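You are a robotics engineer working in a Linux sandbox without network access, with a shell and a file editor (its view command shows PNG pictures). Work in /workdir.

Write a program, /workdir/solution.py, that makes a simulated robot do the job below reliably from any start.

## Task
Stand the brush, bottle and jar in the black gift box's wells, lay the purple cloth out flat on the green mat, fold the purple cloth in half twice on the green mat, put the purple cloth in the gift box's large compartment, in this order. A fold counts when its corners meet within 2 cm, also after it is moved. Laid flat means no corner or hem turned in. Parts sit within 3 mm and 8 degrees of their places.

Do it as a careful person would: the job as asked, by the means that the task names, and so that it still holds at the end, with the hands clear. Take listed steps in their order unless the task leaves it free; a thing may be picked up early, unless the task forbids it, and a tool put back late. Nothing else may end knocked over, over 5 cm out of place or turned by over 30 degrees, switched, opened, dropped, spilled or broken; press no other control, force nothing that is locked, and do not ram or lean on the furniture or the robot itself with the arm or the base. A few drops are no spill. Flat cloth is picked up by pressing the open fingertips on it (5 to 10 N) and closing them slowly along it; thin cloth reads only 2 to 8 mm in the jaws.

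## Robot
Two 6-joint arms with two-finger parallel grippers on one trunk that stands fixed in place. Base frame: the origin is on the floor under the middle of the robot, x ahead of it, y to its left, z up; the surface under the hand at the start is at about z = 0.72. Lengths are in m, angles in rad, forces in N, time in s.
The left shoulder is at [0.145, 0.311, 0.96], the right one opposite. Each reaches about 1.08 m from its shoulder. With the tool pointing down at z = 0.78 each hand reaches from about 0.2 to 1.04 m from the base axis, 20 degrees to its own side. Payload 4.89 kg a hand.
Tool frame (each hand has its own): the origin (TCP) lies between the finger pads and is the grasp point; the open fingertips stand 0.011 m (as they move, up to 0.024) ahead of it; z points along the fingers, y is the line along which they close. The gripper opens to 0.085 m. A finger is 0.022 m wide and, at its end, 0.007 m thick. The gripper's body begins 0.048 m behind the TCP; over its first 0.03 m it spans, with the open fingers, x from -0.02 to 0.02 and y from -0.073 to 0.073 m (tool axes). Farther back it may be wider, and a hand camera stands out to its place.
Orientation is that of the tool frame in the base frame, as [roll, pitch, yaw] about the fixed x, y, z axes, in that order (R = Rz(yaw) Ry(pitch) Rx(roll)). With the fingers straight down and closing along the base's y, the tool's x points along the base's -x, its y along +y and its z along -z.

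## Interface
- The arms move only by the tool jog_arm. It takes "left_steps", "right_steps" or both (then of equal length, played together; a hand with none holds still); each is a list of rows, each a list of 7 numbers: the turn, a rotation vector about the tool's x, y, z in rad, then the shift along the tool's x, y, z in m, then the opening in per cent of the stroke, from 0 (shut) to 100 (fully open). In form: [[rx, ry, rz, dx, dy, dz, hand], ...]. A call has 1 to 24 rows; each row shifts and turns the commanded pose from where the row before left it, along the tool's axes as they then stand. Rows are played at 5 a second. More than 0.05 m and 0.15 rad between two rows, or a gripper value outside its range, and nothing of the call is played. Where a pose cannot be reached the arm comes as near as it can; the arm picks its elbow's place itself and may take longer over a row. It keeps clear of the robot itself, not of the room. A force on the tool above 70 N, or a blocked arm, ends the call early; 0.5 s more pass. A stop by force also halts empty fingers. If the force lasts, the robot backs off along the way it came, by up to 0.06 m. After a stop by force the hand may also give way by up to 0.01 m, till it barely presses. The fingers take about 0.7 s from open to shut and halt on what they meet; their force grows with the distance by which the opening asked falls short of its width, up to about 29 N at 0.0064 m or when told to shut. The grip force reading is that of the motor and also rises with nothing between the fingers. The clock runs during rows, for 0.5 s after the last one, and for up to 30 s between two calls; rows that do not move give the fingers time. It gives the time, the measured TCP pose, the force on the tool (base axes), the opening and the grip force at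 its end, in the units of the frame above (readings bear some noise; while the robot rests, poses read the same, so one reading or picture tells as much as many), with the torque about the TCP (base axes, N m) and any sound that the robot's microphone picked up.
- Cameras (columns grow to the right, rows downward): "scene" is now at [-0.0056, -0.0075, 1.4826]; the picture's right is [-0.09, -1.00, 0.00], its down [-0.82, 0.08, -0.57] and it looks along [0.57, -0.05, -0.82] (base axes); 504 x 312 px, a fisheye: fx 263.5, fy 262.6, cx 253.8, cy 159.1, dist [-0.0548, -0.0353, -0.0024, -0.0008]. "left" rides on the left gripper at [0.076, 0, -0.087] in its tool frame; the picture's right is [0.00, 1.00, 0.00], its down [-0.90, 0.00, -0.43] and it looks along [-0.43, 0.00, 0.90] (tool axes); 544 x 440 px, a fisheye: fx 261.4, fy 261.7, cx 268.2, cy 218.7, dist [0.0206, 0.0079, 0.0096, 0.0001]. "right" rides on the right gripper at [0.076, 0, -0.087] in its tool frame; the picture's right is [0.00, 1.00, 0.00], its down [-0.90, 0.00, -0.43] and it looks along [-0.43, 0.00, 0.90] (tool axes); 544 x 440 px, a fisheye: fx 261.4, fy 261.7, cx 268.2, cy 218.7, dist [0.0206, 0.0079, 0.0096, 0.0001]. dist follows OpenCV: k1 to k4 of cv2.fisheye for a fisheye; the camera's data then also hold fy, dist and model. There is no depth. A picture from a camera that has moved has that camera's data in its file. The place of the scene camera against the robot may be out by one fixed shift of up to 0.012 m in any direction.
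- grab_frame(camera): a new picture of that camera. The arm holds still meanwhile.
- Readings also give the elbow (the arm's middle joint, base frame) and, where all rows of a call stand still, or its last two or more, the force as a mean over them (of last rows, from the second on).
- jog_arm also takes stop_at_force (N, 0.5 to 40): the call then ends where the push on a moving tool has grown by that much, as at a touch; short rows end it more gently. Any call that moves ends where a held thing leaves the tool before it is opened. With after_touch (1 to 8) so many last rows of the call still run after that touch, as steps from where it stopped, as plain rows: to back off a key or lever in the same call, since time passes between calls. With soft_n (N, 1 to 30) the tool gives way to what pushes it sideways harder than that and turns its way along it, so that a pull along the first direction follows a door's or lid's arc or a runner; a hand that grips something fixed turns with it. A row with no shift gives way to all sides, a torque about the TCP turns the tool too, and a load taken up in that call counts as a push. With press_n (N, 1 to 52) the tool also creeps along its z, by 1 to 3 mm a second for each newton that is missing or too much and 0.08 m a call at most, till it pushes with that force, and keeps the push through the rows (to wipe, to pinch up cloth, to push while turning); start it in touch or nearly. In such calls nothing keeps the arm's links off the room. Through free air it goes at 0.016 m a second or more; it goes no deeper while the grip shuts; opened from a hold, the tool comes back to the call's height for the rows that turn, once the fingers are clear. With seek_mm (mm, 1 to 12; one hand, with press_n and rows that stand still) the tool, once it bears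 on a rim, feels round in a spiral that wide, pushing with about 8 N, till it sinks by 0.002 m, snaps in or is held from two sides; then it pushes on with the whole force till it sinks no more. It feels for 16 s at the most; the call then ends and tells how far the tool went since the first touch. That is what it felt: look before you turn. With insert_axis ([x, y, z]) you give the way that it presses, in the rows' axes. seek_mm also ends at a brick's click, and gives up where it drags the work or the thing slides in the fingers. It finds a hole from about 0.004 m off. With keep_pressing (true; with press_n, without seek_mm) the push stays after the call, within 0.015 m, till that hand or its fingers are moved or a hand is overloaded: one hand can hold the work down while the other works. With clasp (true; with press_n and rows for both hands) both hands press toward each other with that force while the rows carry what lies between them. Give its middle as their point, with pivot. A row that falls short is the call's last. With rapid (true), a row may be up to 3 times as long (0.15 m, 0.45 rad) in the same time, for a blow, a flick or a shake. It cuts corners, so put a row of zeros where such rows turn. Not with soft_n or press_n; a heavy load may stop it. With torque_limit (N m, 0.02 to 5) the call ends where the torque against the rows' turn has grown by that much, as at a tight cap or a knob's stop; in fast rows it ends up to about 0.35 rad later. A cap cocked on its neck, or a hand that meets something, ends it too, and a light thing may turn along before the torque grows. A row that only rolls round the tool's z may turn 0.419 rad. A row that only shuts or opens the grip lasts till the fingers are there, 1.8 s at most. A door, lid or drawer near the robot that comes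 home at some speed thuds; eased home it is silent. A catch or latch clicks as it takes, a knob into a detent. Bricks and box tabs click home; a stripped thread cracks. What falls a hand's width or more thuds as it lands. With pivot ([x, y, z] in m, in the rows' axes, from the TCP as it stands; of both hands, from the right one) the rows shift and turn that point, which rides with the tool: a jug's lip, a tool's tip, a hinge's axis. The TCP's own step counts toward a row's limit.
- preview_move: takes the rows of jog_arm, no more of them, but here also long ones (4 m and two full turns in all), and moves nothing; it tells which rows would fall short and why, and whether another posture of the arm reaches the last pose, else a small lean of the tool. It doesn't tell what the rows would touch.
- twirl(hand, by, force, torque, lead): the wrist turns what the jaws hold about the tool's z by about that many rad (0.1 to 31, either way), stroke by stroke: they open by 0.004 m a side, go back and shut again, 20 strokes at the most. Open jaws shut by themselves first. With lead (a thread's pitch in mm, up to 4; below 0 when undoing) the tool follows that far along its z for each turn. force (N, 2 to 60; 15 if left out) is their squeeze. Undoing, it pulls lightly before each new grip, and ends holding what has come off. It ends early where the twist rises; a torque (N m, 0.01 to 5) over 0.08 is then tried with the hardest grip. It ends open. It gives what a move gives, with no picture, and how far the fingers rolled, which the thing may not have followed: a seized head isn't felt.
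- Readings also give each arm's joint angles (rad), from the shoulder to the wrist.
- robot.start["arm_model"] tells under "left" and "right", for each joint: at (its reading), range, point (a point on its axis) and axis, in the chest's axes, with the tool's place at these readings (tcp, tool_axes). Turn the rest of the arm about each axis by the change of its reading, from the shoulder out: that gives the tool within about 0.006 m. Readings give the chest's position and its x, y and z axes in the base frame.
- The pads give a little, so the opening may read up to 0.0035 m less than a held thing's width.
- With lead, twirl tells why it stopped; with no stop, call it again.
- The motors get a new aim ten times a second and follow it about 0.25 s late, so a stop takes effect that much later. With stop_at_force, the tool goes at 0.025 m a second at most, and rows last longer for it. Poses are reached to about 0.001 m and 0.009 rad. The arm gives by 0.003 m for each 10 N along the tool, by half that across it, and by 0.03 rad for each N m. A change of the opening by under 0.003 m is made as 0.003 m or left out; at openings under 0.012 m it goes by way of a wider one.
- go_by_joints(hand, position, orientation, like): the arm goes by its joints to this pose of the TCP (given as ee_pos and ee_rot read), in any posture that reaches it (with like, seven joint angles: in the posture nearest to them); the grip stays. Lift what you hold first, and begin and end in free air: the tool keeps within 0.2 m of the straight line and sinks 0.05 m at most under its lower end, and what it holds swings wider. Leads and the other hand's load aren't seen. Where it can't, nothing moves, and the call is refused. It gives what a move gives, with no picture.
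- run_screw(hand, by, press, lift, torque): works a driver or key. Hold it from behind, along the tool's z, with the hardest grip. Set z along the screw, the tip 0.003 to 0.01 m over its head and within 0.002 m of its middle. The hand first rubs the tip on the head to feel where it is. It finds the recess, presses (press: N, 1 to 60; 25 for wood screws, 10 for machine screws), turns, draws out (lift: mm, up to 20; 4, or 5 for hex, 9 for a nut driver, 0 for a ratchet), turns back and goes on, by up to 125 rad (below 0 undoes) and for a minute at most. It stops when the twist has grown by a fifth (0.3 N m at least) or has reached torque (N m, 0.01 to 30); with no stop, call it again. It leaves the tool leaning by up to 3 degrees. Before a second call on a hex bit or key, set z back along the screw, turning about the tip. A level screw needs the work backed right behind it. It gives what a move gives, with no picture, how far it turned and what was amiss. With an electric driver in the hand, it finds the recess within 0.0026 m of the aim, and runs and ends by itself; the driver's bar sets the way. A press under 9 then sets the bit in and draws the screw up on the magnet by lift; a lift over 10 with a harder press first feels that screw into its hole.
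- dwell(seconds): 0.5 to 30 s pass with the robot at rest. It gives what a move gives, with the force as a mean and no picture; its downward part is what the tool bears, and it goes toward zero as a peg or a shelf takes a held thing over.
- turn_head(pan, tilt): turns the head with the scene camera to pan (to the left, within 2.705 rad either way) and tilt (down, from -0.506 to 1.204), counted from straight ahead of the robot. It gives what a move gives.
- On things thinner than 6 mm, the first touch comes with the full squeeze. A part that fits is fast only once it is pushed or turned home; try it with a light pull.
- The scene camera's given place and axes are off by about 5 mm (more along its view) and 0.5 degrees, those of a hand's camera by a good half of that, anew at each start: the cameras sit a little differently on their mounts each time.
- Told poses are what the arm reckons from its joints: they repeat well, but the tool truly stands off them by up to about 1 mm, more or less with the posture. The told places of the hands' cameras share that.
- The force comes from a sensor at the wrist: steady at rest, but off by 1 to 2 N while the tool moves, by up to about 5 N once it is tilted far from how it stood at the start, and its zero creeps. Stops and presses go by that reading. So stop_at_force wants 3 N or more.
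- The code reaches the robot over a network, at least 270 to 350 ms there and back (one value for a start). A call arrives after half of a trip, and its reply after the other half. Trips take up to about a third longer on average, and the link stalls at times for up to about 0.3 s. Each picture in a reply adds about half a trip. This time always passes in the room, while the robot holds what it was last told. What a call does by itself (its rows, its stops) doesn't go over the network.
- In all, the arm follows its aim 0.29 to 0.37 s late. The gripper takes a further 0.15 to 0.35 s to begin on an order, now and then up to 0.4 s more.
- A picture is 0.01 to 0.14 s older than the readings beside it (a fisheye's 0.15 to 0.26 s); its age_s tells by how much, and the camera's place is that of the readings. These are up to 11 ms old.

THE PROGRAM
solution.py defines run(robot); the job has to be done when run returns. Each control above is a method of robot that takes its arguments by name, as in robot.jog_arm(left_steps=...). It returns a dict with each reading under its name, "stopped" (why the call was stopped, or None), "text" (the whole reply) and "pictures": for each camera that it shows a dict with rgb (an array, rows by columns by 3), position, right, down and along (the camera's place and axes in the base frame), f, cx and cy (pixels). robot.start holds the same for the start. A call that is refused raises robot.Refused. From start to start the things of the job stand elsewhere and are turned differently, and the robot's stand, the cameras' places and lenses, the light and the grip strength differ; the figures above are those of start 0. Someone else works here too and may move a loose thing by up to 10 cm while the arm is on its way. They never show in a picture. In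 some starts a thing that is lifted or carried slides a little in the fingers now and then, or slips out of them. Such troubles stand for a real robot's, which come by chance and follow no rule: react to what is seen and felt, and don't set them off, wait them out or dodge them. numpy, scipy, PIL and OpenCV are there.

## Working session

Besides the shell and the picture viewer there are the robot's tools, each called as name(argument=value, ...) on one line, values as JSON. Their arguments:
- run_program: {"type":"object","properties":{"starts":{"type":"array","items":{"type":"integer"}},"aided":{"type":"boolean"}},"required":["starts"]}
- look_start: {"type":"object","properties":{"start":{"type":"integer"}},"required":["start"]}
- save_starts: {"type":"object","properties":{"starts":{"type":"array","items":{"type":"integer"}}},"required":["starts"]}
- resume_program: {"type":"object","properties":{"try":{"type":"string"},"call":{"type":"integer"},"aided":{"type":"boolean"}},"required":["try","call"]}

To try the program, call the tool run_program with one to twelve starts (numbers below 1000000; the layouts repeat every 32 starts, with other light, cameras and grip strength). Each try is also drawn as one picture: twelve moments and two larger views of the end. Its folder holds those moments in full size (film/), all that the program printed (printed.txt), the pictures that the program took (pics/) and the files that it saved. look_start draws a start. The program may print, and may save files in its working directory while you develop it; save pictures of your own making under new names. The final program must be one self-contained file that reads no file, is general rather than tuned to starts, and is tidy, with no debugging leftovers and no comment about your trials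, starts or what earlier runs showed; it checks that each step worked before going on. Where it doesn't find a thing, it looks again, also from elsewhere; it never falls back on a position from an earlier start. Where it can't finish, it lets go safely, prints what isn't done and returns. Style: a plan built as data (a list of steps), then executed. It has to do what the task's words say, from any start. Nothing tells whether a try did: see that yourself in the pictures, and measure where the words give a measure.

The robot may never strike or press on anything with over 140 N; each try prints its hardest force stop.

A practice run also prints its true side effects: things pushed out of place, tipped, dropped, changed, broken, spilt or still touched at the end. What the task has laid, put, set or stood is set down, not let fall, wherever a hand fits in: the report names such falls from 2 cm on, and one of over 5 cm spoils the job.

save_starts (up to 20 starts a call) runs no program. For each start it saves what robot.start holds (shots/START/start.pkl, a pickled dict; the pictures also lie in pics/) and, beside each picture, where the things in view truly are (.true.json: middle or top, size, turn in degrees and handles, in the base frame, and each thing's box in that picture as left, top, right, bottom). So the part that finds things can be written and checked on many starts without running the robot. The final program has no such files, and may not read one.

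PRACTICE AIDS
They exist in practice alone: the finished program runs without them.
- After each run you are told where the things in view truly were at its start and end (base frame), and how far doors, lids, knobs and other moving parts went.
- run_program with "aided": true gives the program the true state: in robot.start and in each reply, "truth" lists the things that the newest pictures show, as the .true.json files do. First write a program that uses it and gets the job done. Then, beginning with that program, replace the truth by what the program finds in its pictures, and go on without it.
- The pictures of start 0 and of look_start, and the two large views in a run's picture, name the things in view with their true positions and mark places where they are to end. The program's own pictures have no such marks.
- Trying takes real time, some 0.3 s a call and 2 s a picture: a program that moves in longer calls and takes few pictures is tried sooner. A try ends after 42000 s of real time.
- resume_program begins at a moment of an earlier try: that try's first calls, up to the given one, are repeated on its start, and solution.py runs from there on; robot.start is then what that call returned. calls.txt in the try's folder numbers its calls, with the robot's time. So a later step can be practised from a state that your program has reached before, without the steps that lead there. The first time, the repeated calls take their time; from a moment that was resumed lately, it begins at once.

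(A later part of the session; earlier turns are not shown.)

```bash
cd /workdir; ls dev; wc -l dev/*.py
```

```text
aid.py
arms.py
base.py
cloth.py
core.py
dbg.py
e1.py
e10.py
e11.py
e12.py
e13.py
e14.py
e15.py
e16.py
e17.py
e18.py
e19.py
e2.py
e3.py
e4.py
e5.py
e6.py
e7.py
e8.py
e9.py
fold.py
grid.py
mk.sh
mont.py
off.py
old13_cloth.py
old13_fold.py
old13_pinch.py
old16
old_cloth.py
old_core.py
old_pinch.py
old_sheet.py
parts.py
pinch.py
plan.py
room.py
sheet.py
sol_013.py
things.py
    12 dev/aid.py
   239 dev/arms.py
   141 dev/base.py
   329 dev/cloth.py
   201 dev/core.py
   106 dev/dbg.py
    30 dev/e1.py
    34 dev/e10.py
    43 dev/e11.py
    47 dev/e12.py
    16 dev/e13.py
    47 dev/e14.py
    61 dev/e15.py
    24 dev/e16.py
    33 dev/e17.py
    25 dev/e18.py
    25 dev/e19.py
    23 dev/e2.py
    51 dev/e3.py
   123 dev/e4.py
   118 dev/e5.py
   275 dev/e6.py
    37 dev/e7.py
    16 dev/e8.py
    23 dev/e9.py
   269 dev/fold.py
    19 dev/grid.py
    16 dev/mont.py
    33 dev/off.py
   207 dev/old13_cloth.py
    99 dev/old13_fold.py
   180 dev/old13_pinch.py
   308 dev/old_cloth.py
   257 dev/old_core.py
   154 dev/old_pinch.py
    78 dev/old_sheet.py
   270 dev/parts.py
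   278 dev/pinch.py
    58 dev/plan.py
   232 dev/room.py
   137 dev/sheet.py
  1743 dev/sol_013.py
   285 dev/things.py
  6702 total
```

```bash
cd /workdir; cat dev/cloth.py
```

```text
# ---------------------------------------------------------------- laying the cloth out flat

class Spreader:
    """Works the cloth from a heap to lying flat on the mat.

    The corner that trails when the cloth is drawn over the table comes to lie free; taken with the next
    corner along its hem, it lets the cloth hang open.
    """

    def __init__(self, hands):
        self.hands, self.room, self.arms = hands, hands.room, hands.arms
        self.drawn = None        # the way the cloth was last drawn over the table
        self.treated = []        # what has been done to it since

    def mat_spot(self):
        """Where on the mat the cloth's middle is to lie: clear of the box, and handy for both arms."""
        room, obstacles, lane = self.room, self.room.obstacles(), np.array([np.sign(self.room.middle) * 0.07, 0.0])

        def cost(offset):
            centre = room.spot(*offset)
            lean = max(length(self.hands.leaning(hand, centre + 0.125 * (room.out + side * room.left), 0.006)[4:])
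                       for hand, side in zip(HANDS, (1, -1)))
            cramp = max(self.arms.cramp(hand, pose(centre + 0.125 * (side * room.left - room.out), TABLE + 0.03)) for hand, side in zip(HANDS, (1, -1)))
            margins = np.append(MAT / 2 - np.abs(offset) - SIDE / 2, free_from(obstacles, room.spot(*offset + lane), room.out, np.abs(lane) + SIDE / 2) - 0.015)
            return 1.5 * lean ** 2 + 3 * max(cramp, 0) + 12 * np.maximum(0.03 - margins, 0).sum() + length(centre - room.HANDY * room.out)
        return room.spot(*min(itertools.product(np.linspace(-0.05, 0.05, 9), np.linspace(-0.05, 0.05, 11)), key=cost))

    def work_spot(self):
        """The middle of a free stretch of table, handy for both arms."""
        room, obstacles = self.room, self.room.obstacles()

        def cost(offset):
            centre = room.spot(*offset)
            nearest = centre[0] - 0.165 * abs(room.out[0]) - 0.15 * abs(room.left[0])
            strain = max(self.arms.stretch(hand, pose(centre + 0.15 * room.out, TABLE + 0.03)) for hand in HANDS)
            cramp = max(self.arms.cramp(hand, pose(centre - 0.16 * room.out, TABLE + 0.03)) for hand in HANDS)
            return 2.5 * max(cramp + 0.03, 0) + 30 * max(0.035 - free_from(obstacles, centre, room.out, (0.19, 0.22)), 0) + 15 * max(0.33 - nearest, 0) \
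                + 3 * max(strain + 0.02, 0) + length(centre - (0.5, 0.0))
        outs = np.sign(room.middle) * np.linspace(0.0, 0.36, 25)
        return room.spot(*min(itertools.product(outs, np.linspace(-0.2, 0.2, 21)), key=cost))

    def turn_abreast(self, left, right):
        """The turn that brings hands at these two places side by side."""
        return wrap(bearing(self.room.left) - bearing(left[:2] - right[:2]))

    def beside(self, xy, span, turn=0.0):
        return {hand: xy + side * span / 2 * heading(bearing(self.room.left) + turn) for hand, side in zip(HANDS, (1, -1))}

    def abreast(self, xy, span, height, turns):
        """Both hands side by side over xy."""
        return self.hands.legs(self.beside(xy, span), turns, self.room.out, [(0.0, height)])[0]

    def stretch(self, xy, height):
        """Lift the cloth with both hands and draw it just taut; returns the hands' distance and how they are turned."""
        arms, hands = self.arms, self.hands
        left, right = map(hands.fingertips, HANDS)
        turn, span, legs = self.turn_abreast(left, right), max(length(left - right) - 0.005, 0.11), []
        for share in np.linspace(0, 1, 2 + int(abs(turn) / 0.6)):
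            turns = {hand: np.append(arms.pose(hand)[3] + share * turn, arms.pose(hand)[4:] * (1 - share ** 2)) for hand in HANDS}
            ends = self.beside((left + right)[:2] / 2, span, (share - 1) * turn)
            legs += hands.legs(ends, turns, self.room.out, [(0.0, 0.1 + 0.05 * share)])
        hands.carry(legs + [self.abreast(xy, span, height, turns)])
        free = OTHER[self.room.box_hand]
        hands.carry([{free: self.abreast(xy, min(span + 0.3, 0.86 - span), height, turns)[free]}], step=0.006, stop_at_force=3.5)
        taut = length(hands.fingertips("left") - hands.fingertips("right"))
        DBG.log("     span", round(span, 3), round(taut, 3)); DBG.held("taut", arms, HANDS, self.room.out)  # dbg
        return taut, turns

    def set_down(self, finish, span, turns, lead, run):
        """Draw the stretched cloth out up to `finish`, and smooth out the corners that were held, unless they are bunched."""
        hands, ends = self.hands, self.beside(finish, span)
        inwards = {hand: -unit(lead + side * self.room.left) for hand, side in zip(HANDS, (1, -1))}
        bunched = [hand for hand in HANDS if self.arms.opening(hand) > 0.0033]
        last = {hand: hands.reaching(hand, ends[hand] + 0.012 * inwards[hand], 0.016 if hand in bunched else 0.01, turns[hand], 0.06) for hand in HANDS}
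        hands.draw_out(hands.legs(ends, turns, lead, trailing(0.25, run) + [(0.025, 0.045), (0.0, 0.032)]) + [last])
        DBG.log("     bunched", bunched, [self.arms.opening(hand) for hand in HANDS])  # dbg
        if bunched:
            hands.let_go(bunched)
        if hands.holding():
            hands.unpinch({hand: inwards[hand] for hand in hands.holding()}, 0.06, 0.6)
        self.drawn, self.treated = lead, []

    def spread(self, lead):
        """Stretch the cloth between both hands, shake it and draw it out on the free table."""
        hands, middle = self.hands, self.work_spot()
        hands.seen_at = middle + 0.03 * lead
        span, turns = self.stretch(middle, 0.38)
        hands.carry([self.abreast(middle, span - 0.01, 0.38, turns)])
        hands.shake(HANDS)
        self.set_down(middle + 0.15 * lead, span - 0.008, turns, lead, 0.08)

    def lay_on_mat(self, lead):
        """Stretch the cloth by the corners of a hem and draw it out on the mat, that hem ahead."""
        self.hands.seen_at = self.mat_spot()
        finish = self.hands.seen_at + lead * (SIDE / 2 - 0.04)
        span, turns = self.stretch(finish - lead * 0.33, 0.33)
        self.set_down(finish, span - 0.006, turns, lead, 0.12)

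    def turn_over(self, outline):
        """Lay the cloth on its other face, so that a corner tucked under it comes to lie on top."""
        room, hands, middle, lead = self.room, self.hands, self.work_spot(), self.room.out
        (back, front), (right, left) = outline.halving(lead), outline.halving(room.left)
        DBG.log("     turn over")  # dbg
        hands.pinch({hand: Pinch(side + 0.045 * unit(outline.middle - side) + (back - front) / 4, unit(front - back), 0.046)
                     for hand, side in zip(HANDS, (left, right))}, outline, self.turn_abreast(left, right), Nip(7, 0.026, 0.003))
        hands.seen_at = middle
        span, turns = self.stretch(middle - 0.1 * lead, 0.27)
        hands.draw_out(hands.legs(self.beside(middle + 0.11 * lead, span - 0.006), turns, lead, trailing(0.22, 0.08) + [(0.025, 0.04), (0.0, 0.016)]))
        hands.let_go(HANDS, ahead=0.02 * lead)
        self.drawn, self.treated = lead, []
        for _ in range(2):
            outline = hands.find()
            DBG.state("over", room, outline, 0.2)  # dbg
            faults = outline.blunt * (outline.outward @ lead < 0)
            if faults.max() > 0.008:
                self.iron(outline, faults.argmax())

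    def hands_for(self, outline, corner):
        return HANDS[::1 if outline.outward[corner] @ self.room.left > 0 else -1]

    def first_possible(self, hands, pinches):
        """The first of the pinches that one of these hands can get at, with that hand."""
        shares = [{hand: pinch} for hand in hands for pinch in pinches]
        return next((share for share in shares if self.hands.best_poses(share)[1]), shares[0])

    def iron(self, outline, corner):
        """Hold the cloth down with one finger, and stroke a corner outward with the other."""
        hands, inward = self.hands, -outline.outward[corner]
        opening = np.clip(2 * outline.gaps[corner] + 0.016, 0.059, 0.081)
        share = self.first_possible(self.hands_for(outline, corner), [pinch_at(outline.corners[corner], inward, 0.004, opening)._replace(tip=V["iron"])])
        poses = hands.best_poses(share)[1]
        DBG.log("     iron 1", corner, round(opening, 3), poses is not None)  # dbg
        if poses:
            hands.approach({hand: shifted(q, inward * opening / 2, 0.006) for hand, q in poses.items()}, dict.fromkeys(poses, 0.012))
            hands.unpinch(dict.fromkeys(poses, inward), opening, 0.5, 11, 11)

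    def crimp(self, outline, corner):
        """Pinch up a corner that curls upward and smooth it out again, which bends it down."""
        hands, pinch = self.hands, pinch_at(outline.points_out[corner], -outline.outward[corner], 0.013, 0.044)
        DBG.log("     crimp", corner)  # dbg
        hands.pinch(self.first_possible(self.hands_for(outline, corner), [pinch]))
        hands.unpinch(dict.fromkeys(hands.holding(), pinch.inward), 0.06, 0.6)

    def in_place(self, outline):
        return self.room.within_mat(outline.points) > 0.002

    def touch_up(self, outline, leeway):
        """Iron the corners that are turned in on top; once all else is well, crimp those that curl upward.

        Returns the outline then, and whether a corner is tucked under: such a one is blunt and lies low.
        """
        while outline.squarish():
            DBG.state("rough", self.room, outline, 0.18)  # dbg
            nearly_done = outline.warp() < leeway and self.in_place(outline)
            if not nearly_done and outline.faults.max() < 0.01:
                break
            heights = self.hands.corner_heights(outline)
            tucked = (outline.blunt > 0.012) & (heights < 0.0055)
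            needs = [(need, remedy, corner) for remedy, amounts in ((self.iron, outline.faults * ~tucked / 0.01),
                                                                    (self.crimp, heights * (nearly_done and not tucked.any()) / 0.008))
                     for corner, need in sorted(enumerate(amounts), key=lambda each: -each[1])]
            for need, remedy, corner in needs:
                job = (remedy, *np.sign([outline.outward[corner] @ way for way in (self.room.out, self.room.left)]))
                if self.treated.count(job) < 2 and need > 1 + 0.5 * self.treated.count(job):
                    break
            else:
                return outline, tucked.any()
            self.treated.append(job)
            remedy(outline, corner)
            outline = self.hands.find()
        return outline, False

    def slide(self, outline):
        """Press on the open cloth near both sides, and draw it to its place on the mat; False if that cannot be done."""
        room, hands, arms, goal = self.room, self.hands, self.arms, self.mat_spot()
        (right, left), (near, far) = outline.halving(room.left), outline.halving(room.out)
        ahead, turn = 0.38 * unit(goal - outline.middle) @ room.out, self.turn_abreast(left, right)
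        starts = {hand: outline.middle + 0.8 * (side - outline.middle) + ahead * (far - near) for hand, side in zip(HANDS, (left, right))}
        ends = {hand: goal + turned(UP * turn)[:2, :2] @ (start - outline.middle) * 1.01 for hand, start in starts.items()}
        yaws = {hand: arms.azimuth(hand, (starts[hand] + ends[hand]) / 2) for hand in HANDS}
        first, last = ({hand: hands.reaching(hand, places[hand], 0.001, (yaws[hand] + by, 0, 0)) for hand in HANDS}
                       for places, by in ((starts, 0.0), (ends, turn)))
        free = min(free_from(room.obstacles(), xy, room.out, (SIDE / 2, SIDE / 2)) for xy in np.linspace(outline.middle, goal, 5)[1:-1])
        if abs(turn) > 0.4 or free < 0.005 or max(hands.awkward(first), hands.awkward(last)) > 1.5:
            return False
        DBG.log("     slide", goal - outline.middle, round(turn, 2), hands.awkward(first), hands.awkward(last))  # dbg
        hands.approach(first, dict.fromkeys(HANDS, 0.012), outline)
        hands.touch_down(HANDS, 3)
        hands.seen_at = goal
        arms.play({hand: [(arms.pose(hand), 0.012)] * 3 for hand in HANDS}, press_n=4)
        arms.move({hand: [shifted(last[hand], z=arms.place(hand)[2] - first[hand][2])] for hand in HANDS}, step=0.015, press_n=4)
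        arms.move({hand: [shifted(arms.pose(hand), z=0.05)] for hand in HANDS})
        return True

    def trail(self, hand):
        """Let the cloth hang from one hand and draw it out on the free table, away from the box."""
        room, arms, hands, middle = self.room, self.arms, self.hands, self.work_spot()
        middle += room.to_box * max(0.0, -0.12 - (middle - room.mat) @ room.to_box)
        yaw, hands.seen_at = arms.pose(hand)[3], middle - 0.05 * room.to_box

        def at(ahead, height):
            return {hand: hands.reaching(hand, middle - room.to_box * ahead, height, (yaw, 0, 0))}
        room.bring({}, staying=[hand])
        hands.carry([{hand: arms.raised(hand, TABLE + 0.4)}, at(-0.05, 0.47)])
        hands.shake([hand])
        last = [at(0.13, 0.09), at(0.16, 0.016)] if hand == room.box_hand else [at(0.19, 0.04), at(0.26, 0.016)]
        hands.carry([at(-0.19, 0.39), at(-0.06, 0.28)] + last)

    def edge_pinch(self, outline, tip, toward):
        """A pinch along the very edge beside a tip, which takes only the outermost of several layers."""
        edge, way = outline.beside(tip.place, toward, 0.037)
        inward = max(leftward(way), -leftward(way), key=lambda side: outline.depth([edge + 0.01 * side])[0])
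        return Pinch(edge + 0.004 * inward, way, 0.04, 0.0, 0.2)

    def take_up(self, outline, by_edge):
        """Take a heap with one hand, at a tip or by the edge beside one."""
        room = self.room
        tips = sorted(outline.tips(), key=lambda tip: 0.05 * abs(tip.angle - 1.4) - length(tip.place - outline.centre)
                      + room.dice.uniform(0, 0.03) * by_edge)
        DBG.state("heap", room, outline, marks=[tips[0].place])  # dbg
        pinches = [self.edge_pinch(outline, tip, outline.centre + room.dice.normal(size=2)) if by_edge
                   else pinch_at(tip.place, tip.inward, 0.013, 0.048) for tip in tips]
        self.hands.pinch(self.first_possible([OTHER[room.box_hand], room.box_hand], pinches))

    def open_out(self, hand):
        """Trail the cloth from the hand that holds it, take its far end with the other, and spread it."""
        hands = self.hands
        self.trail(hand)
        if hand == self.room.box_hand:
            return
        grip = hands.fingertips(hand)[:2]
        outline = hands.watch(OTHER[hand], grip + 0.3 * self.room.to_box, 0.28)
        if outline is None:
            raise Trouble("the purple cloth does not trail from the hand")
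        tips = sorted(outline.tips(2.6), key=lambda tip: -length(tip.place - grip))
        pinches = [pinch_at(tip.place, tip.inward, 0.013, 0.048) for tip in tips]
        if length(tips[0].place - grip) > SIDE + 0.005:
            pinches[:0] = [self.edge_pinch(outline, tip, grip) for tip in outline.shoulders(grip)]
        DBG.state("kite", self.room, outline, marks=[pinches[0].place]); DBG.log("     kite length", round(length(tips[0].place - grip), 3))  # dbg
        hands.pinch(self.first_possible([OTHER[hand]], pinches))
        self.spread(self.room.out)

    def best_hem(self, outline, idle):
        """The pinches at the ends of the likeliest hem, their turn, the way to lead and the doubt; or None.

        The longer no headway has been made, the more the choice is left to chance.
        """
        room, best = self.room, (3.7, None)
        for doubt, ends in sorted(outline.hems(), key=lambda each: each[0])[:5]:
            behind = [0.0 if self.drawn is None else (outline.centre - end.place) @ self.drawn for end in ends]
            cost = doubt + 1.0 - (8 * max(behind) if self.drawn is not None and outline.share < 0.93 else 4 * outline.share - 2)
            cost += room.dice.uniform(-0.3, 0.3) * idle
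            pinches = [pinch_at(end.place, end.inward, 0.013, 0.044) for end in ends]
            if outline.share < 0.58 and max(behind) > 0.05:
                apex = np.argmax(behind)
                pinches[apex] = self.edge_pinch(outline, ends[apex], ends[1 - apex].place)
                cost -= 8 * (abs(unit(ends[0].place - ends[1].place) @ self.drawn) - 0.7).clip(-0.1, 0.1)
            for lead, (left, right) in ((room.out, pinches[::-1]), (-room.out, pinches)):
                turn, held = self.turn_abreast(left.place, right.place), dict(left=left, right=right)
                if abs(turn) < 1.9 and cost < best[0]:
                    total = cost + 0.3 * (self.hands.best_poses(held, turn)[0] + abs(turn) + (not self.ends_on_mat(lead)))
                    if total < best[0]:
                        best = (total, (held, turn, lead, doubt))
        DBG.log("     best hem", round(best[0], 2), "idle", idle, best[1] and (round(best[1][1], 2), best[1][2], round(best[1][3], 2)))  # dbg
        return best[1]

    def ends_on_mat(self, lead):
        """Whether there is table enough before the mat to draw the cloth onto it that way."""
        return self.room.middle * (lead @ self.room.out) < 0

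    def put_down(self):
        """Lower whatever the hands still hold of the cloth to the table, and let go."""
        arms, hands = self.arms, self.hands
        for _ in range(3):
            with contextlib.suppress(Trouble):
                high = [hand for hand in hands.holding() if arms.place(hand)[2] > TABLE + 0.07]
                if high:
                    arms.move({hand: [hands.reaching(hand, hands.fingertips(hand)[:2], 0.03, (arms.pose(hand)[3], 0, 0))] for hand in high})
                shut = [hand for hand in HANDS if arms.grip[hand] == 0]
                if shut:
                    hands.let_go(shut)
                return

    def lay_flat(self, attempt):
        """Look at the cloth and do what its outline calls for, till it lies flat on the mat."""
        arms, hands = self.arms, self.hands
        self.drawn, self.treated = None, []
        widest, idle, takes, relays, tucks, leeway = 0.0, 0, 0, 0, 0, 0.01 + 0.008 * attempt
        for _ in range(26):
            if DBG.now() > V["cap"]: raise SystemExit  # dbg
            try:
                if len(hands.holding()) == 1 and arms.place(hands.holding()[0])[2] > TABLE + 0.12:
                    arms.set_grips({OTHER[hands.holding()[0]]: STROKE})
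                    self.open_out(hands.holding()[0])
                self.put_down()
                outline, tucked = self.touch_up(hands.find(), leeway)
                if outline.squarish():
                    if (attempt or not tucked) and outline.warp() < leeway and outline.faults.max() < 0.022:
                        if self.in_place(outline):
                            return
                        self.treated.append(self.slide)
                        if self.treated.count(self.slide) < 3 and self.slide(outline):
                            continue
                    relays, tucks, leeway = relays + 1, tucks + 1 if tucked else 0, min(leeway + 0.002, 0.022)
                    if tucks == 2:
                        widest, tucks = 0.0, 0
                        self.turn_over(outline)
                        continue
                idle = 0 if outline.share > min(widest + 0.04, 0.9) else idle + 1
                widest = max(widest, outline.share)
                promising = outline.share > 0.3 and idle < 1 + (outline.share > 0.56) + 3 * (outline.share > 0.7)
                hem = self.best_hem(outline, idle + relays // 3) if promising else None
                if hem is None:
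                    self.take_up(outline, by_edge=takes % 2 == 1)
                    widest, takes = 0.0, takes + 1
                    self.open_out(hands.holding()[0])
                    continue
                pinches, turn, lead, doubt = hem
                DBG.state("hem", self.room, outline, marks=[each.place for each in pinches.values()])  # dbg
                hands.pinch(pinches, turn=turn)
                self.drawn = None
                (self.lay_on_mat if doubt < 1.0 and outline.share > 0.55 and self.ends_on_mat(lead) else self.spread)(lead)
            except Trouble as trouble:
                DBG.log("TROUBLE", trouble)  # dbg
                if isinstance(trouble, Stuck):
                    self.put_down()
                    self.room.park()
        raise Trouble("the purple cloth does not come flat")
```

```bash
cd /workdir; cat dev/pinch.py
```

```text
# ---------------------------------------------------------------- hands on the cloth

# The fingers are set down round `place`, `opening` apart along `inward`, and meet `shift` further that way.
# They may be turned off that line by up to `swing`, and are tipped to point inward by `tip`.
Pinch = namedtuple("Pinch", "place inward opening shift swing tip", defaults=[0.0, 0.0, 0.0])

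# The fingers bear on the cloth with `press` while they close by `gather`; then they rise by `ease`, and shut.
Nip = namedtuple("Nip", "press gather ease", defaults=[STROKE, 0.0])


def pinch_at(edge, inward, margin, opening, swing=0.7):
    """A pinch whose outer finger starts `margin` inside the cloth's edge, while the inner one stands still."""
    return Pinch(edge + (margin + opening / 2) * inward, inward, opening, opening / 2, swing)


def tipped(turn, lead, tip):
    """A hand's yaw and lean with its fingers tipped to point back from the way `lead`, which lowers the finger ahead."""
    axes = turned(at_height(leftward(lead), 0) * tip) @ frame_of(pose((0, 0), 0, turn[0], turn[1:])).axes
    q = pose_of(Frame((0, 0, 0), axes))
    return np.append(turn[0] + wrap(q[3] - turn[0]), q[4:])


def trailing(hang, run):
    """A path of (way still to go, height) that sweeps the hem of hanging cloth along for `run`, and lays it out."""
    return [(hang + run + 0.02, hang + 0.028), (hang + run, hang + 0.004), (0.8 * hang + 0.15 * run, 0.8 * hang), (0.45 * hang, 0.42 * hang)]


class Pincher:
    """Looks at the cloth, pinches it up, carries it and lets it go."""

    def __init__(self, room):
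        self.room, self.arms = room, room.arms
        self.seen_at = None

    def holds(self, hand):
        return self.arms.grip[hand] == 0 and self.arms.opening(hand) > 0.0012

    def holding(self):
        return [hand for hand in HANDS if self.holds(hand)]

    def fingertips(self, hand):
        return self.arms.frame(hand)(UP * fingertip(self.arms.opening(hand)))

    def watch(self, hand, xy, height=0.33, turns=(0.0,), z=TABLE + 0.002):
        """The cloth's outline as one hand's camera shows it from above xy, or None."""
        room, arms, views = self.room, self.arms, []
        for turn in sorted(turns, reverse=bool(arms.pose(hand)[3] > arms.azimuth(hand, xy))):
            yaw = arms.azimuth(hand, xy) + turn
            over = pose(xy + heading(yaw) * (0.066 - 0.12 * height), TABLE + height, yaw)
            room.bring({hand: over}, STROKE, staying=self.holding())
            views.append(arms.look(hand))
        return cloth_outline(views, xy, z=z)

    def find(self, height=0.33, **how):
        """The whole outline of the cloth, which lies free; looked for ever further afield."""
        room, xy = self.room, self.seen_at
        elsewhere = [room.spot(room.middle + out, along) for along in (-0.3, 0.05, 0.4) for out in (0.1, -0.12)]
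        if xy is None:
            outline = cloth_outline(room.head_views(), room.mat, 0.8, 0.004)
            xy = elsewhere.pop(0) if outline is None else outline.centre
        for _ in range(10):
            outline = self.watch(room.handiest(xy), xy, height, **how)
            if outline is not None and not outline.cut_off:
                self.seen_at = outline.centre
                return outline
            if outline is not None:
                xy, height = outline.centre, min(height + 0.05, 0.45)
            elif elsewhere:
                xy, height = elsewhere.pop(0), 0.38
        self.seen_at = None
        raise Trouble("the purple cloth is not in sight")

    def corner_heights(self, outline):
        """How high the corners of the open cloth stand, told by how far they shift between views from either side."""
        room, hand, reaches = self.room, self.room.handiest(outline.middle), []
        for side in (1, -1):
            room.bring({hand: pose(outline.middle + 0.032 * room.out + side * 0.14 * room.left, TABLE + 0.28, bearing(room.out))}, STROKE)
            seen = cloth_outline([self.arms.look(hand)], outline.middle) or outline
            reaches.append((seen.points @ outline.outward.T).max(0))
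        heights = 0.002 + 1.85 * (reaches[1] - reaches[0]) * np.sign(outline.outward @ room.left)
        DBG.heights(outline, heights)  # dbg
        return heights

    def tips_at(self, xy, height, turn, opening):
        """The pose with this yaw and lean that has the fingertips over xy, the lowest of them `height` above the table."""
        axes = frame_of(pose(xy, 0, turn[0], turn[1:])).axes
        rise = np.abs(axes[2, :2]) @ (0.011, opening / 2 + 0.007)
        return np.append(at_height(xy, TABLE + height + rise) - axes[:, 2] * fingertip(opening), turn)

    def leaning(self, hand, xy, height, turn=(0.0, 0.0, 0.0), opening=0.0, line=None):
        """The same, leaning further where the arm needs it: along `line` if a little will do, else outward."""
        outward, steps = unit(xy - self.arms.shoulder[hand][:2]), np.arange(0, 0.9 + 2 * min(height, 0.15), 0.02)[:, None]
        leans = steps * outward if line is None else np.vstack([steps[:40] * line * np.sign(line @ outward), steps * outward])
        for lean in leans:
            q = self.tips_at(xy, height, turn + np.append(0, lean), opening)
            if self.arms.stretch(hand, q) <= 0:
                break
        return q

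    def reaching(self, hand, xy, height, turn, opening=0.0, line=None):
        """The same, and higher where the gripper would meet something."""
        obstacles = self.room.obstacles()
        for extra in np.arange(0, 0.1, 0.004):
            q = self.leaning(hand, xy, height + extra, turn, opening, line)
            if self.arms.clear_of(hand, q, opening, obstacles) > -0.003:
                break
        return q

    def awkward(self, poses, across=np.eye(2)):
        """How ill it suits the arms to have the hands at these poses; only their lean `across` counts."""
        arms, obstacles = self.arms, self.room.obstacles()
        reached = {hand: arms.within_reach(hand, q) for hand, q in poses.items()}
        cost = 20 * max(0.045 - arms.apart(reached), 0) if len(poses) > 1 else 0.0
        for hand, q in reached.items():
            tool = frame_of(q)
            free = arms.clear_of(hand, shifted(q, z=0.02 * abs(tool.axes[2, 1])), 0.04, obstacles)
            nearest = min(q[0], tool(-UP * arms.WRIST_BACK)[0] + 0.03)
            cost += 2 * length(q[4:] @ across) ** 2 + 40 * length(q[:2] - poses[hand][:2]) + 5 * max(arms.twist(hand, poses[hand]) - 2.6, 0) \
                + 8 * max(arms.cramp(hand, q) + 0.02, 0) + 8 * max(0.3 - nearest, 0) + 80 * max(0.01 - free, 0)
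        return cost

    def pinch_poses(self, hand, pinch, turn, least):
        """The ways to set both fingertips down for a pinch that is to be turned later, each with its cost."""
        arms, obstacles, xy = self.arms, self.room.obstacles(), pinch.place
        swings = [swing for swing in (0.0, -0.2, 0.2, -0.4, 0.4, -0.7, 0.7) if abs(swing) <= pinch.swing]
        for swing, side in itertools.product(swings, (-1, 1)):
            yaw = arms.unwound(hand, pose(xy, TABLE, bearing(pinch.inward) + swing + side * np.pi / 2))[3]
            way = heading(yaw) * np.sign(heading(yaw) @ (xy - arms.shoulder[hand][:2]))
            way *= -1 if arms.cramp(hand, pose(xy, TABLE + 0.02)) > 0 else 1
            for lean in way * (way @ least + np.arange(0, 0.9, 0.04)[:, None]):
                q = self.tips_at(xy, self.room.floor(xy), tipped(np.append(yaw, lean), -pinch.inward, pinch.tip), pinch.opening)
                if arms.stretch(hand, shifted(q, z=0.015)) <= -0.004 and arms.cramp(hand, q) <= 0:
                    free = arms.clear_of(hand, q, pinch.opening, obstacles)
                    twist = max(arms.twist(hand, q), arms.twist(hand, shifted(q, yaw=turn)))
                    if free > 0.004 and twist < arms.ROLL - 0.1:
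                        yield 2 * abs(swing) + length(lean) + 0.15 * twist + 50 * max(0.01 - free, 0), q
                    break

    def gap_after(self, pinches, poses):
        """The room between the arms once these pinches are made, and lifted a little."""
        arms, holders = self.arms, {hand: self.arms.pose(hand) for hand in self.holding()}
        if len({**holders, **poses}) < 2:
            return np.inf
        return min(arms.apart({**holders, **{hand: arms.within_reach(hand, shifted(q, pinches[hand].shift * pinches[hand].inward, z))
                                             for hand, q in poses.items()}}) for z in (0.0, 0.12))

    def best_poses(self, pinches, turn=0.0):
        """How awkward the pinches are at the least, and the poses for them; None if they cannot be made.

        Hands that come close lean their wrists apart.
        """
        middle, best = np.mean([pinch.place for pinch in pinches.values()], 0), (np.inf, None)
        for lean in (0.0, 0.15, 0.3)[:2 * len(pinches) - 1]:
            choices = itertools.product(*(self.pinch_poses(hand, pinch, turn, lean * unit(middle - pinch.place)) for hand, pinch in pinches.items()))
            for cost, poses in sorted(((sum(costs), dict(zip(pinches, poses))) for costs, poses in (zip(*each) for each in choices)),
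                                      key=lambda each: each[0])[:40]:
                if cost < best[0]:
                    gap = self.gap_after(pinches, poses)
                    cost += 20 * max(0.03 - gap, 0)
                    if gap > -0.005 and cost < best[0]:
                        best = (cost, poses)
            if best[0] < 0.9 and self.gap_after(pinches, best[1]) > 0.03:
                break
        return best

    def easiest(self, pinches):
        """The pinches shared out among the hands in the least awkward way."""
        shares = [dict(zip(hands, pinches)) for hands in (HANDS, HANDS[::-1])]
        return min(shares, key=lambda share: self.best_poses(share)[0])

    def still_there(self, hand, outline, xy):
        """Whether the hand's camera shows the cloth round xy where the outline has it."""
        view, chart = self.arms.look(hand), Chart(xy, 0.07, 0.005, TABLE + 0.003)
        depth = outline.depth(chart.points[..., :2].reshape(-1, 2)).reshape(chart.size, -1)
        telling = view.shows(chart.points) & (np.abs(depth) > 0.007)
        wrong = ((view.sample(purpleness(view), chart.points) > 0) != (depth > 0))[telling]
        wrong.sum() > 3 and DBG.log("     still there", wrong.sum(), telling.sum())  # dbg
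        return wrong.sum() <= 0.05 * telling.sum() + 3

    def approach(self, poses, openings, outline=None):
        """Bring the fingertips to just above their places; given an outline, see that the cloth has not been moved."""
        arms, obstacles = self.arms, self.room.obstacles()
        heights = {hand: next((z for z in (0.07, 0.1) if arms.clear_of(hand, shifted(q, z=z), STROKE, obstacles) > 0.008), 0.13) for hand, q in poses.items()}
        self.room.bring({hand: shifted(q, z=heights[hand]) for hand, q in poses.items()}, STROKE, staying=self.holding())
        if outline and not all(self.still_there(hand, outline, q[:2]) for hand, q in poses.items()):
            raise Trouble("the purple cloth has been moved")
        arms.set_grips(openings, 1)
        arms.move({hand: [shifted(q, z=0.035), shifted(q, z=0.016)] for hand, q in poses.items()}, rest=2)

    def touch_down(self, hands, force=4):
        """Lower the hands till one of them bears."""
        self.arms.move({hand: [shifted(self.arms.pose(hand), z=-0.035)] for hand in hands}, step=0.008, stop_at_force=force)

    def stroking(self, hand, inward, gaps, shift):
        """Rows that set the fingers to these gaps along the table, and move the hand inward by `shift` of each change."""
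        q, line = self.arms.pose(hand), self.arms.frame(hand).axes[:, 1]
        level = line[:2] * np.sign(line[:2] @ inward)
        return [(shifted(q, level * shift * (gaps[0] - gap), fingertip(gap) - fingertip(gaps[0]) - abs(line[2]) * (gaps[0] - gap) / 2), gap) for gap in gaps]

    def close_fingers(self, pinches, by, rise=0.0, **options):
        """Close the fingers along the cloth till they are nearer `by` so much than they were set down, or shut."""
        spans = {hand: (min(self.arms.opening(hand), pinch.opening), max(pinch.opening - by, 0.0)) for hand, pinch in pinches.items()}
        count = max(int(np.ceil(np.ptp(span) / 0.0055)) for span in spans.values())
        shares = np.concatenate([np.zeros(2 if rise else 4), np.linspace(0, 1, count + 1), np.ones(3)])
        rows = {hand: self.stroking(hand, pinch.inward, np.interp(shares, (0, 1), spans[hand]), pinch.shift / pinch.opening)
                for hand, pinch in pinches.items()}
        return self.arms.play({hand: [(shifted(q, z=rise), gap) for q, gap in rows[hand]] for hand in rows}, **options)

    def nip(self, pinches, how):
        """Press the open fingertips on the cloth, close them along it and lift; returns the hands that missed."""
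        arms = self.arms
        self.touch_down(pinches)
        if how.gather and self.close_fingers(pinches, how.gather, press_n=how.press):
            self.close_fingers(pinches, how.gather, press_n=how.press)
        DBG.log("     press", tuple(how), [(hand, arms.readings[hand + "_force"], arms.readings[hand + "_moment"], round(float(self.fingertips(hand)[2] - TABLE), 4), arms.opening(hand)) for hand in pinches])  # dbg
        if how.ease:
            self.close_fingers(pinches, STROKE, how.ease)
            DBG.log("     shut", [(hand, arms.readings[hand + "_force"], round(float(self.fingertips(hand)[2] - TABLE), 4), arms.opening(hand)) for hand in pinches])  # dbg
        with contextlib.suppress(Slip):
            arms.move({hand: [shifted(arms.pose(hand), z=0.015)] for hand in pinches}, step=0.008, rest=1)
        DBG.log("     nip", [(hand, arms.pose(hand)[3:].round(2).tolist(), arms.opening(hand), arms.squeeze(hand)) for hand in pinches])  # dbg
        return [hand for hand in pinches if not self.holds(hand)]

    def pinch(self, pinches, outline=None, turn=0.0, how=Nip(7)):
        """Take hold of the cloth. With an outline, that is done exactly there; else a hand that misses has a wider try."""
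        arms, poses = self.arms, self.best_poses(pinches, turn)[1]
        if poses is None:
            raise Trouble("there is no room to pinch the purple cloth")
        self.approach(poses, {hand: pinches[hand].opening for hand in poses}, outline)
        missed = self.nip(pinches, how)
        if missed and outline is None:
            wider = {hand: pinches[hand]._replace(opening=pinches[hand].opening + 0.012, shift=pinches[hand].shift * 1.25) for hand in missed}
            arms.set_grips({hand: wider[hand].opening for hand in missed})
            arms.move({hand: [shifted(poses[hand], pinch.shift / 4 * pinch.inward, 0.016)] for hand, pinch in wider.items()}, rest=1)
            missed = self.nip(wider, Nip(how.press + 2))
        elif missed and how.gather:
            self.unpinch({hand: pinch.inward for hand, pinch in pinches.items()}, 0.055, 0.0)
        if missed:
            raise Trouble("the fingers missed the purple cloth")

    def carry(self, legs, **options):
        """Take the hands through legs of {hand: pose}, and see that they still hold the cloth."""
        self.arms.move({hand: [leg[hand] for leg in legs] for hand in legs[0]}, **options)
        if not all(self.holds(hand) for hand in legs[0]):
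            raise Slip("the purple cloth slipped from the fingers")

    def legs(self, ends, turns, lead, path, **how):
        """The poses along a path of (way still to go, height, tip) to `ends`, with each hand's yaw and lean as in `turns`."""
        return [{hand: self.reaching(hand, end - lead * back, height, tipped(turns[hand], lead, sum(tip)), **how)
                 for hand, end in ends.items()} for back, height, *tip in path]

    def draw_out(self, legs):
        self.carry(legs[:1], rest=2)
        self.carry(legs[1:], step=0.025)

    def shake(self, hands):
        arms, swing = self.arms, 0.09 * self.room.out
        arms.play({hand: [(arms.within_reach(hand, shifted(arms.pose(hand), -swing * k)), 0.0) for k in (1, 0, 1, 0, 0)]
                   for hand in hands}, rapid=True)

    def let_go(self, hands, opening=0.045, ahead=(0.0, 0.0), rise=0.0):
        arms = self.arms
        arms.play({hand: [(arms.within_reach(hand, shifted(arms.pose(hand), np.multiply(ahead, share), rise * share)), opening)
                          for share in (0.0, 0.0, 0.25, 0.5, 0.75, 1.0)] for hand in hands})
        arms.move({hand: [arms.pose(hand) - np.append(0.05 * arms.frame(hand).axes[:, 2], np.zeros(3))] for hand in hands}, step=0.02)

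    def unpinch(self, inwards, opening, shift, rows=7, rest=1):
        """Press the fingertips down and open them, the hand moving outward by `shift` of that, which smooths a ridge."""
        arms = self.arms
        self.touch_down(inwards, 3)
        gaps = np.concatenate([[0.0], np.linspace(0.012, opening, rows), [opening] * rest])
        strokes = {hand: self.stroking(hand, inward, gaps, shift) for hand, inward in inwards.items()}
        arms.play({hand: [(stroke[0][0], arms.grip[hand])] * 2 + stroke[1:] for hand, stroke in strokes.items()}, press_n=4)
        DBG.log("     unpinch", [(hand, np.round(arms.readings[hand + "_force"], 1), round(self.fingertips(hand)[2] - TABLE, 4)) for hand in inwards])  # dbg
        with contextlib.suppress(Slip):
            arms.move({hand: [shifted(arms.pose(hand), z=0.015)] for hand in inwards})
        arms.move({hand: [shifted(arms.pose(hand), z=0.035)] for hand in inwards})
```

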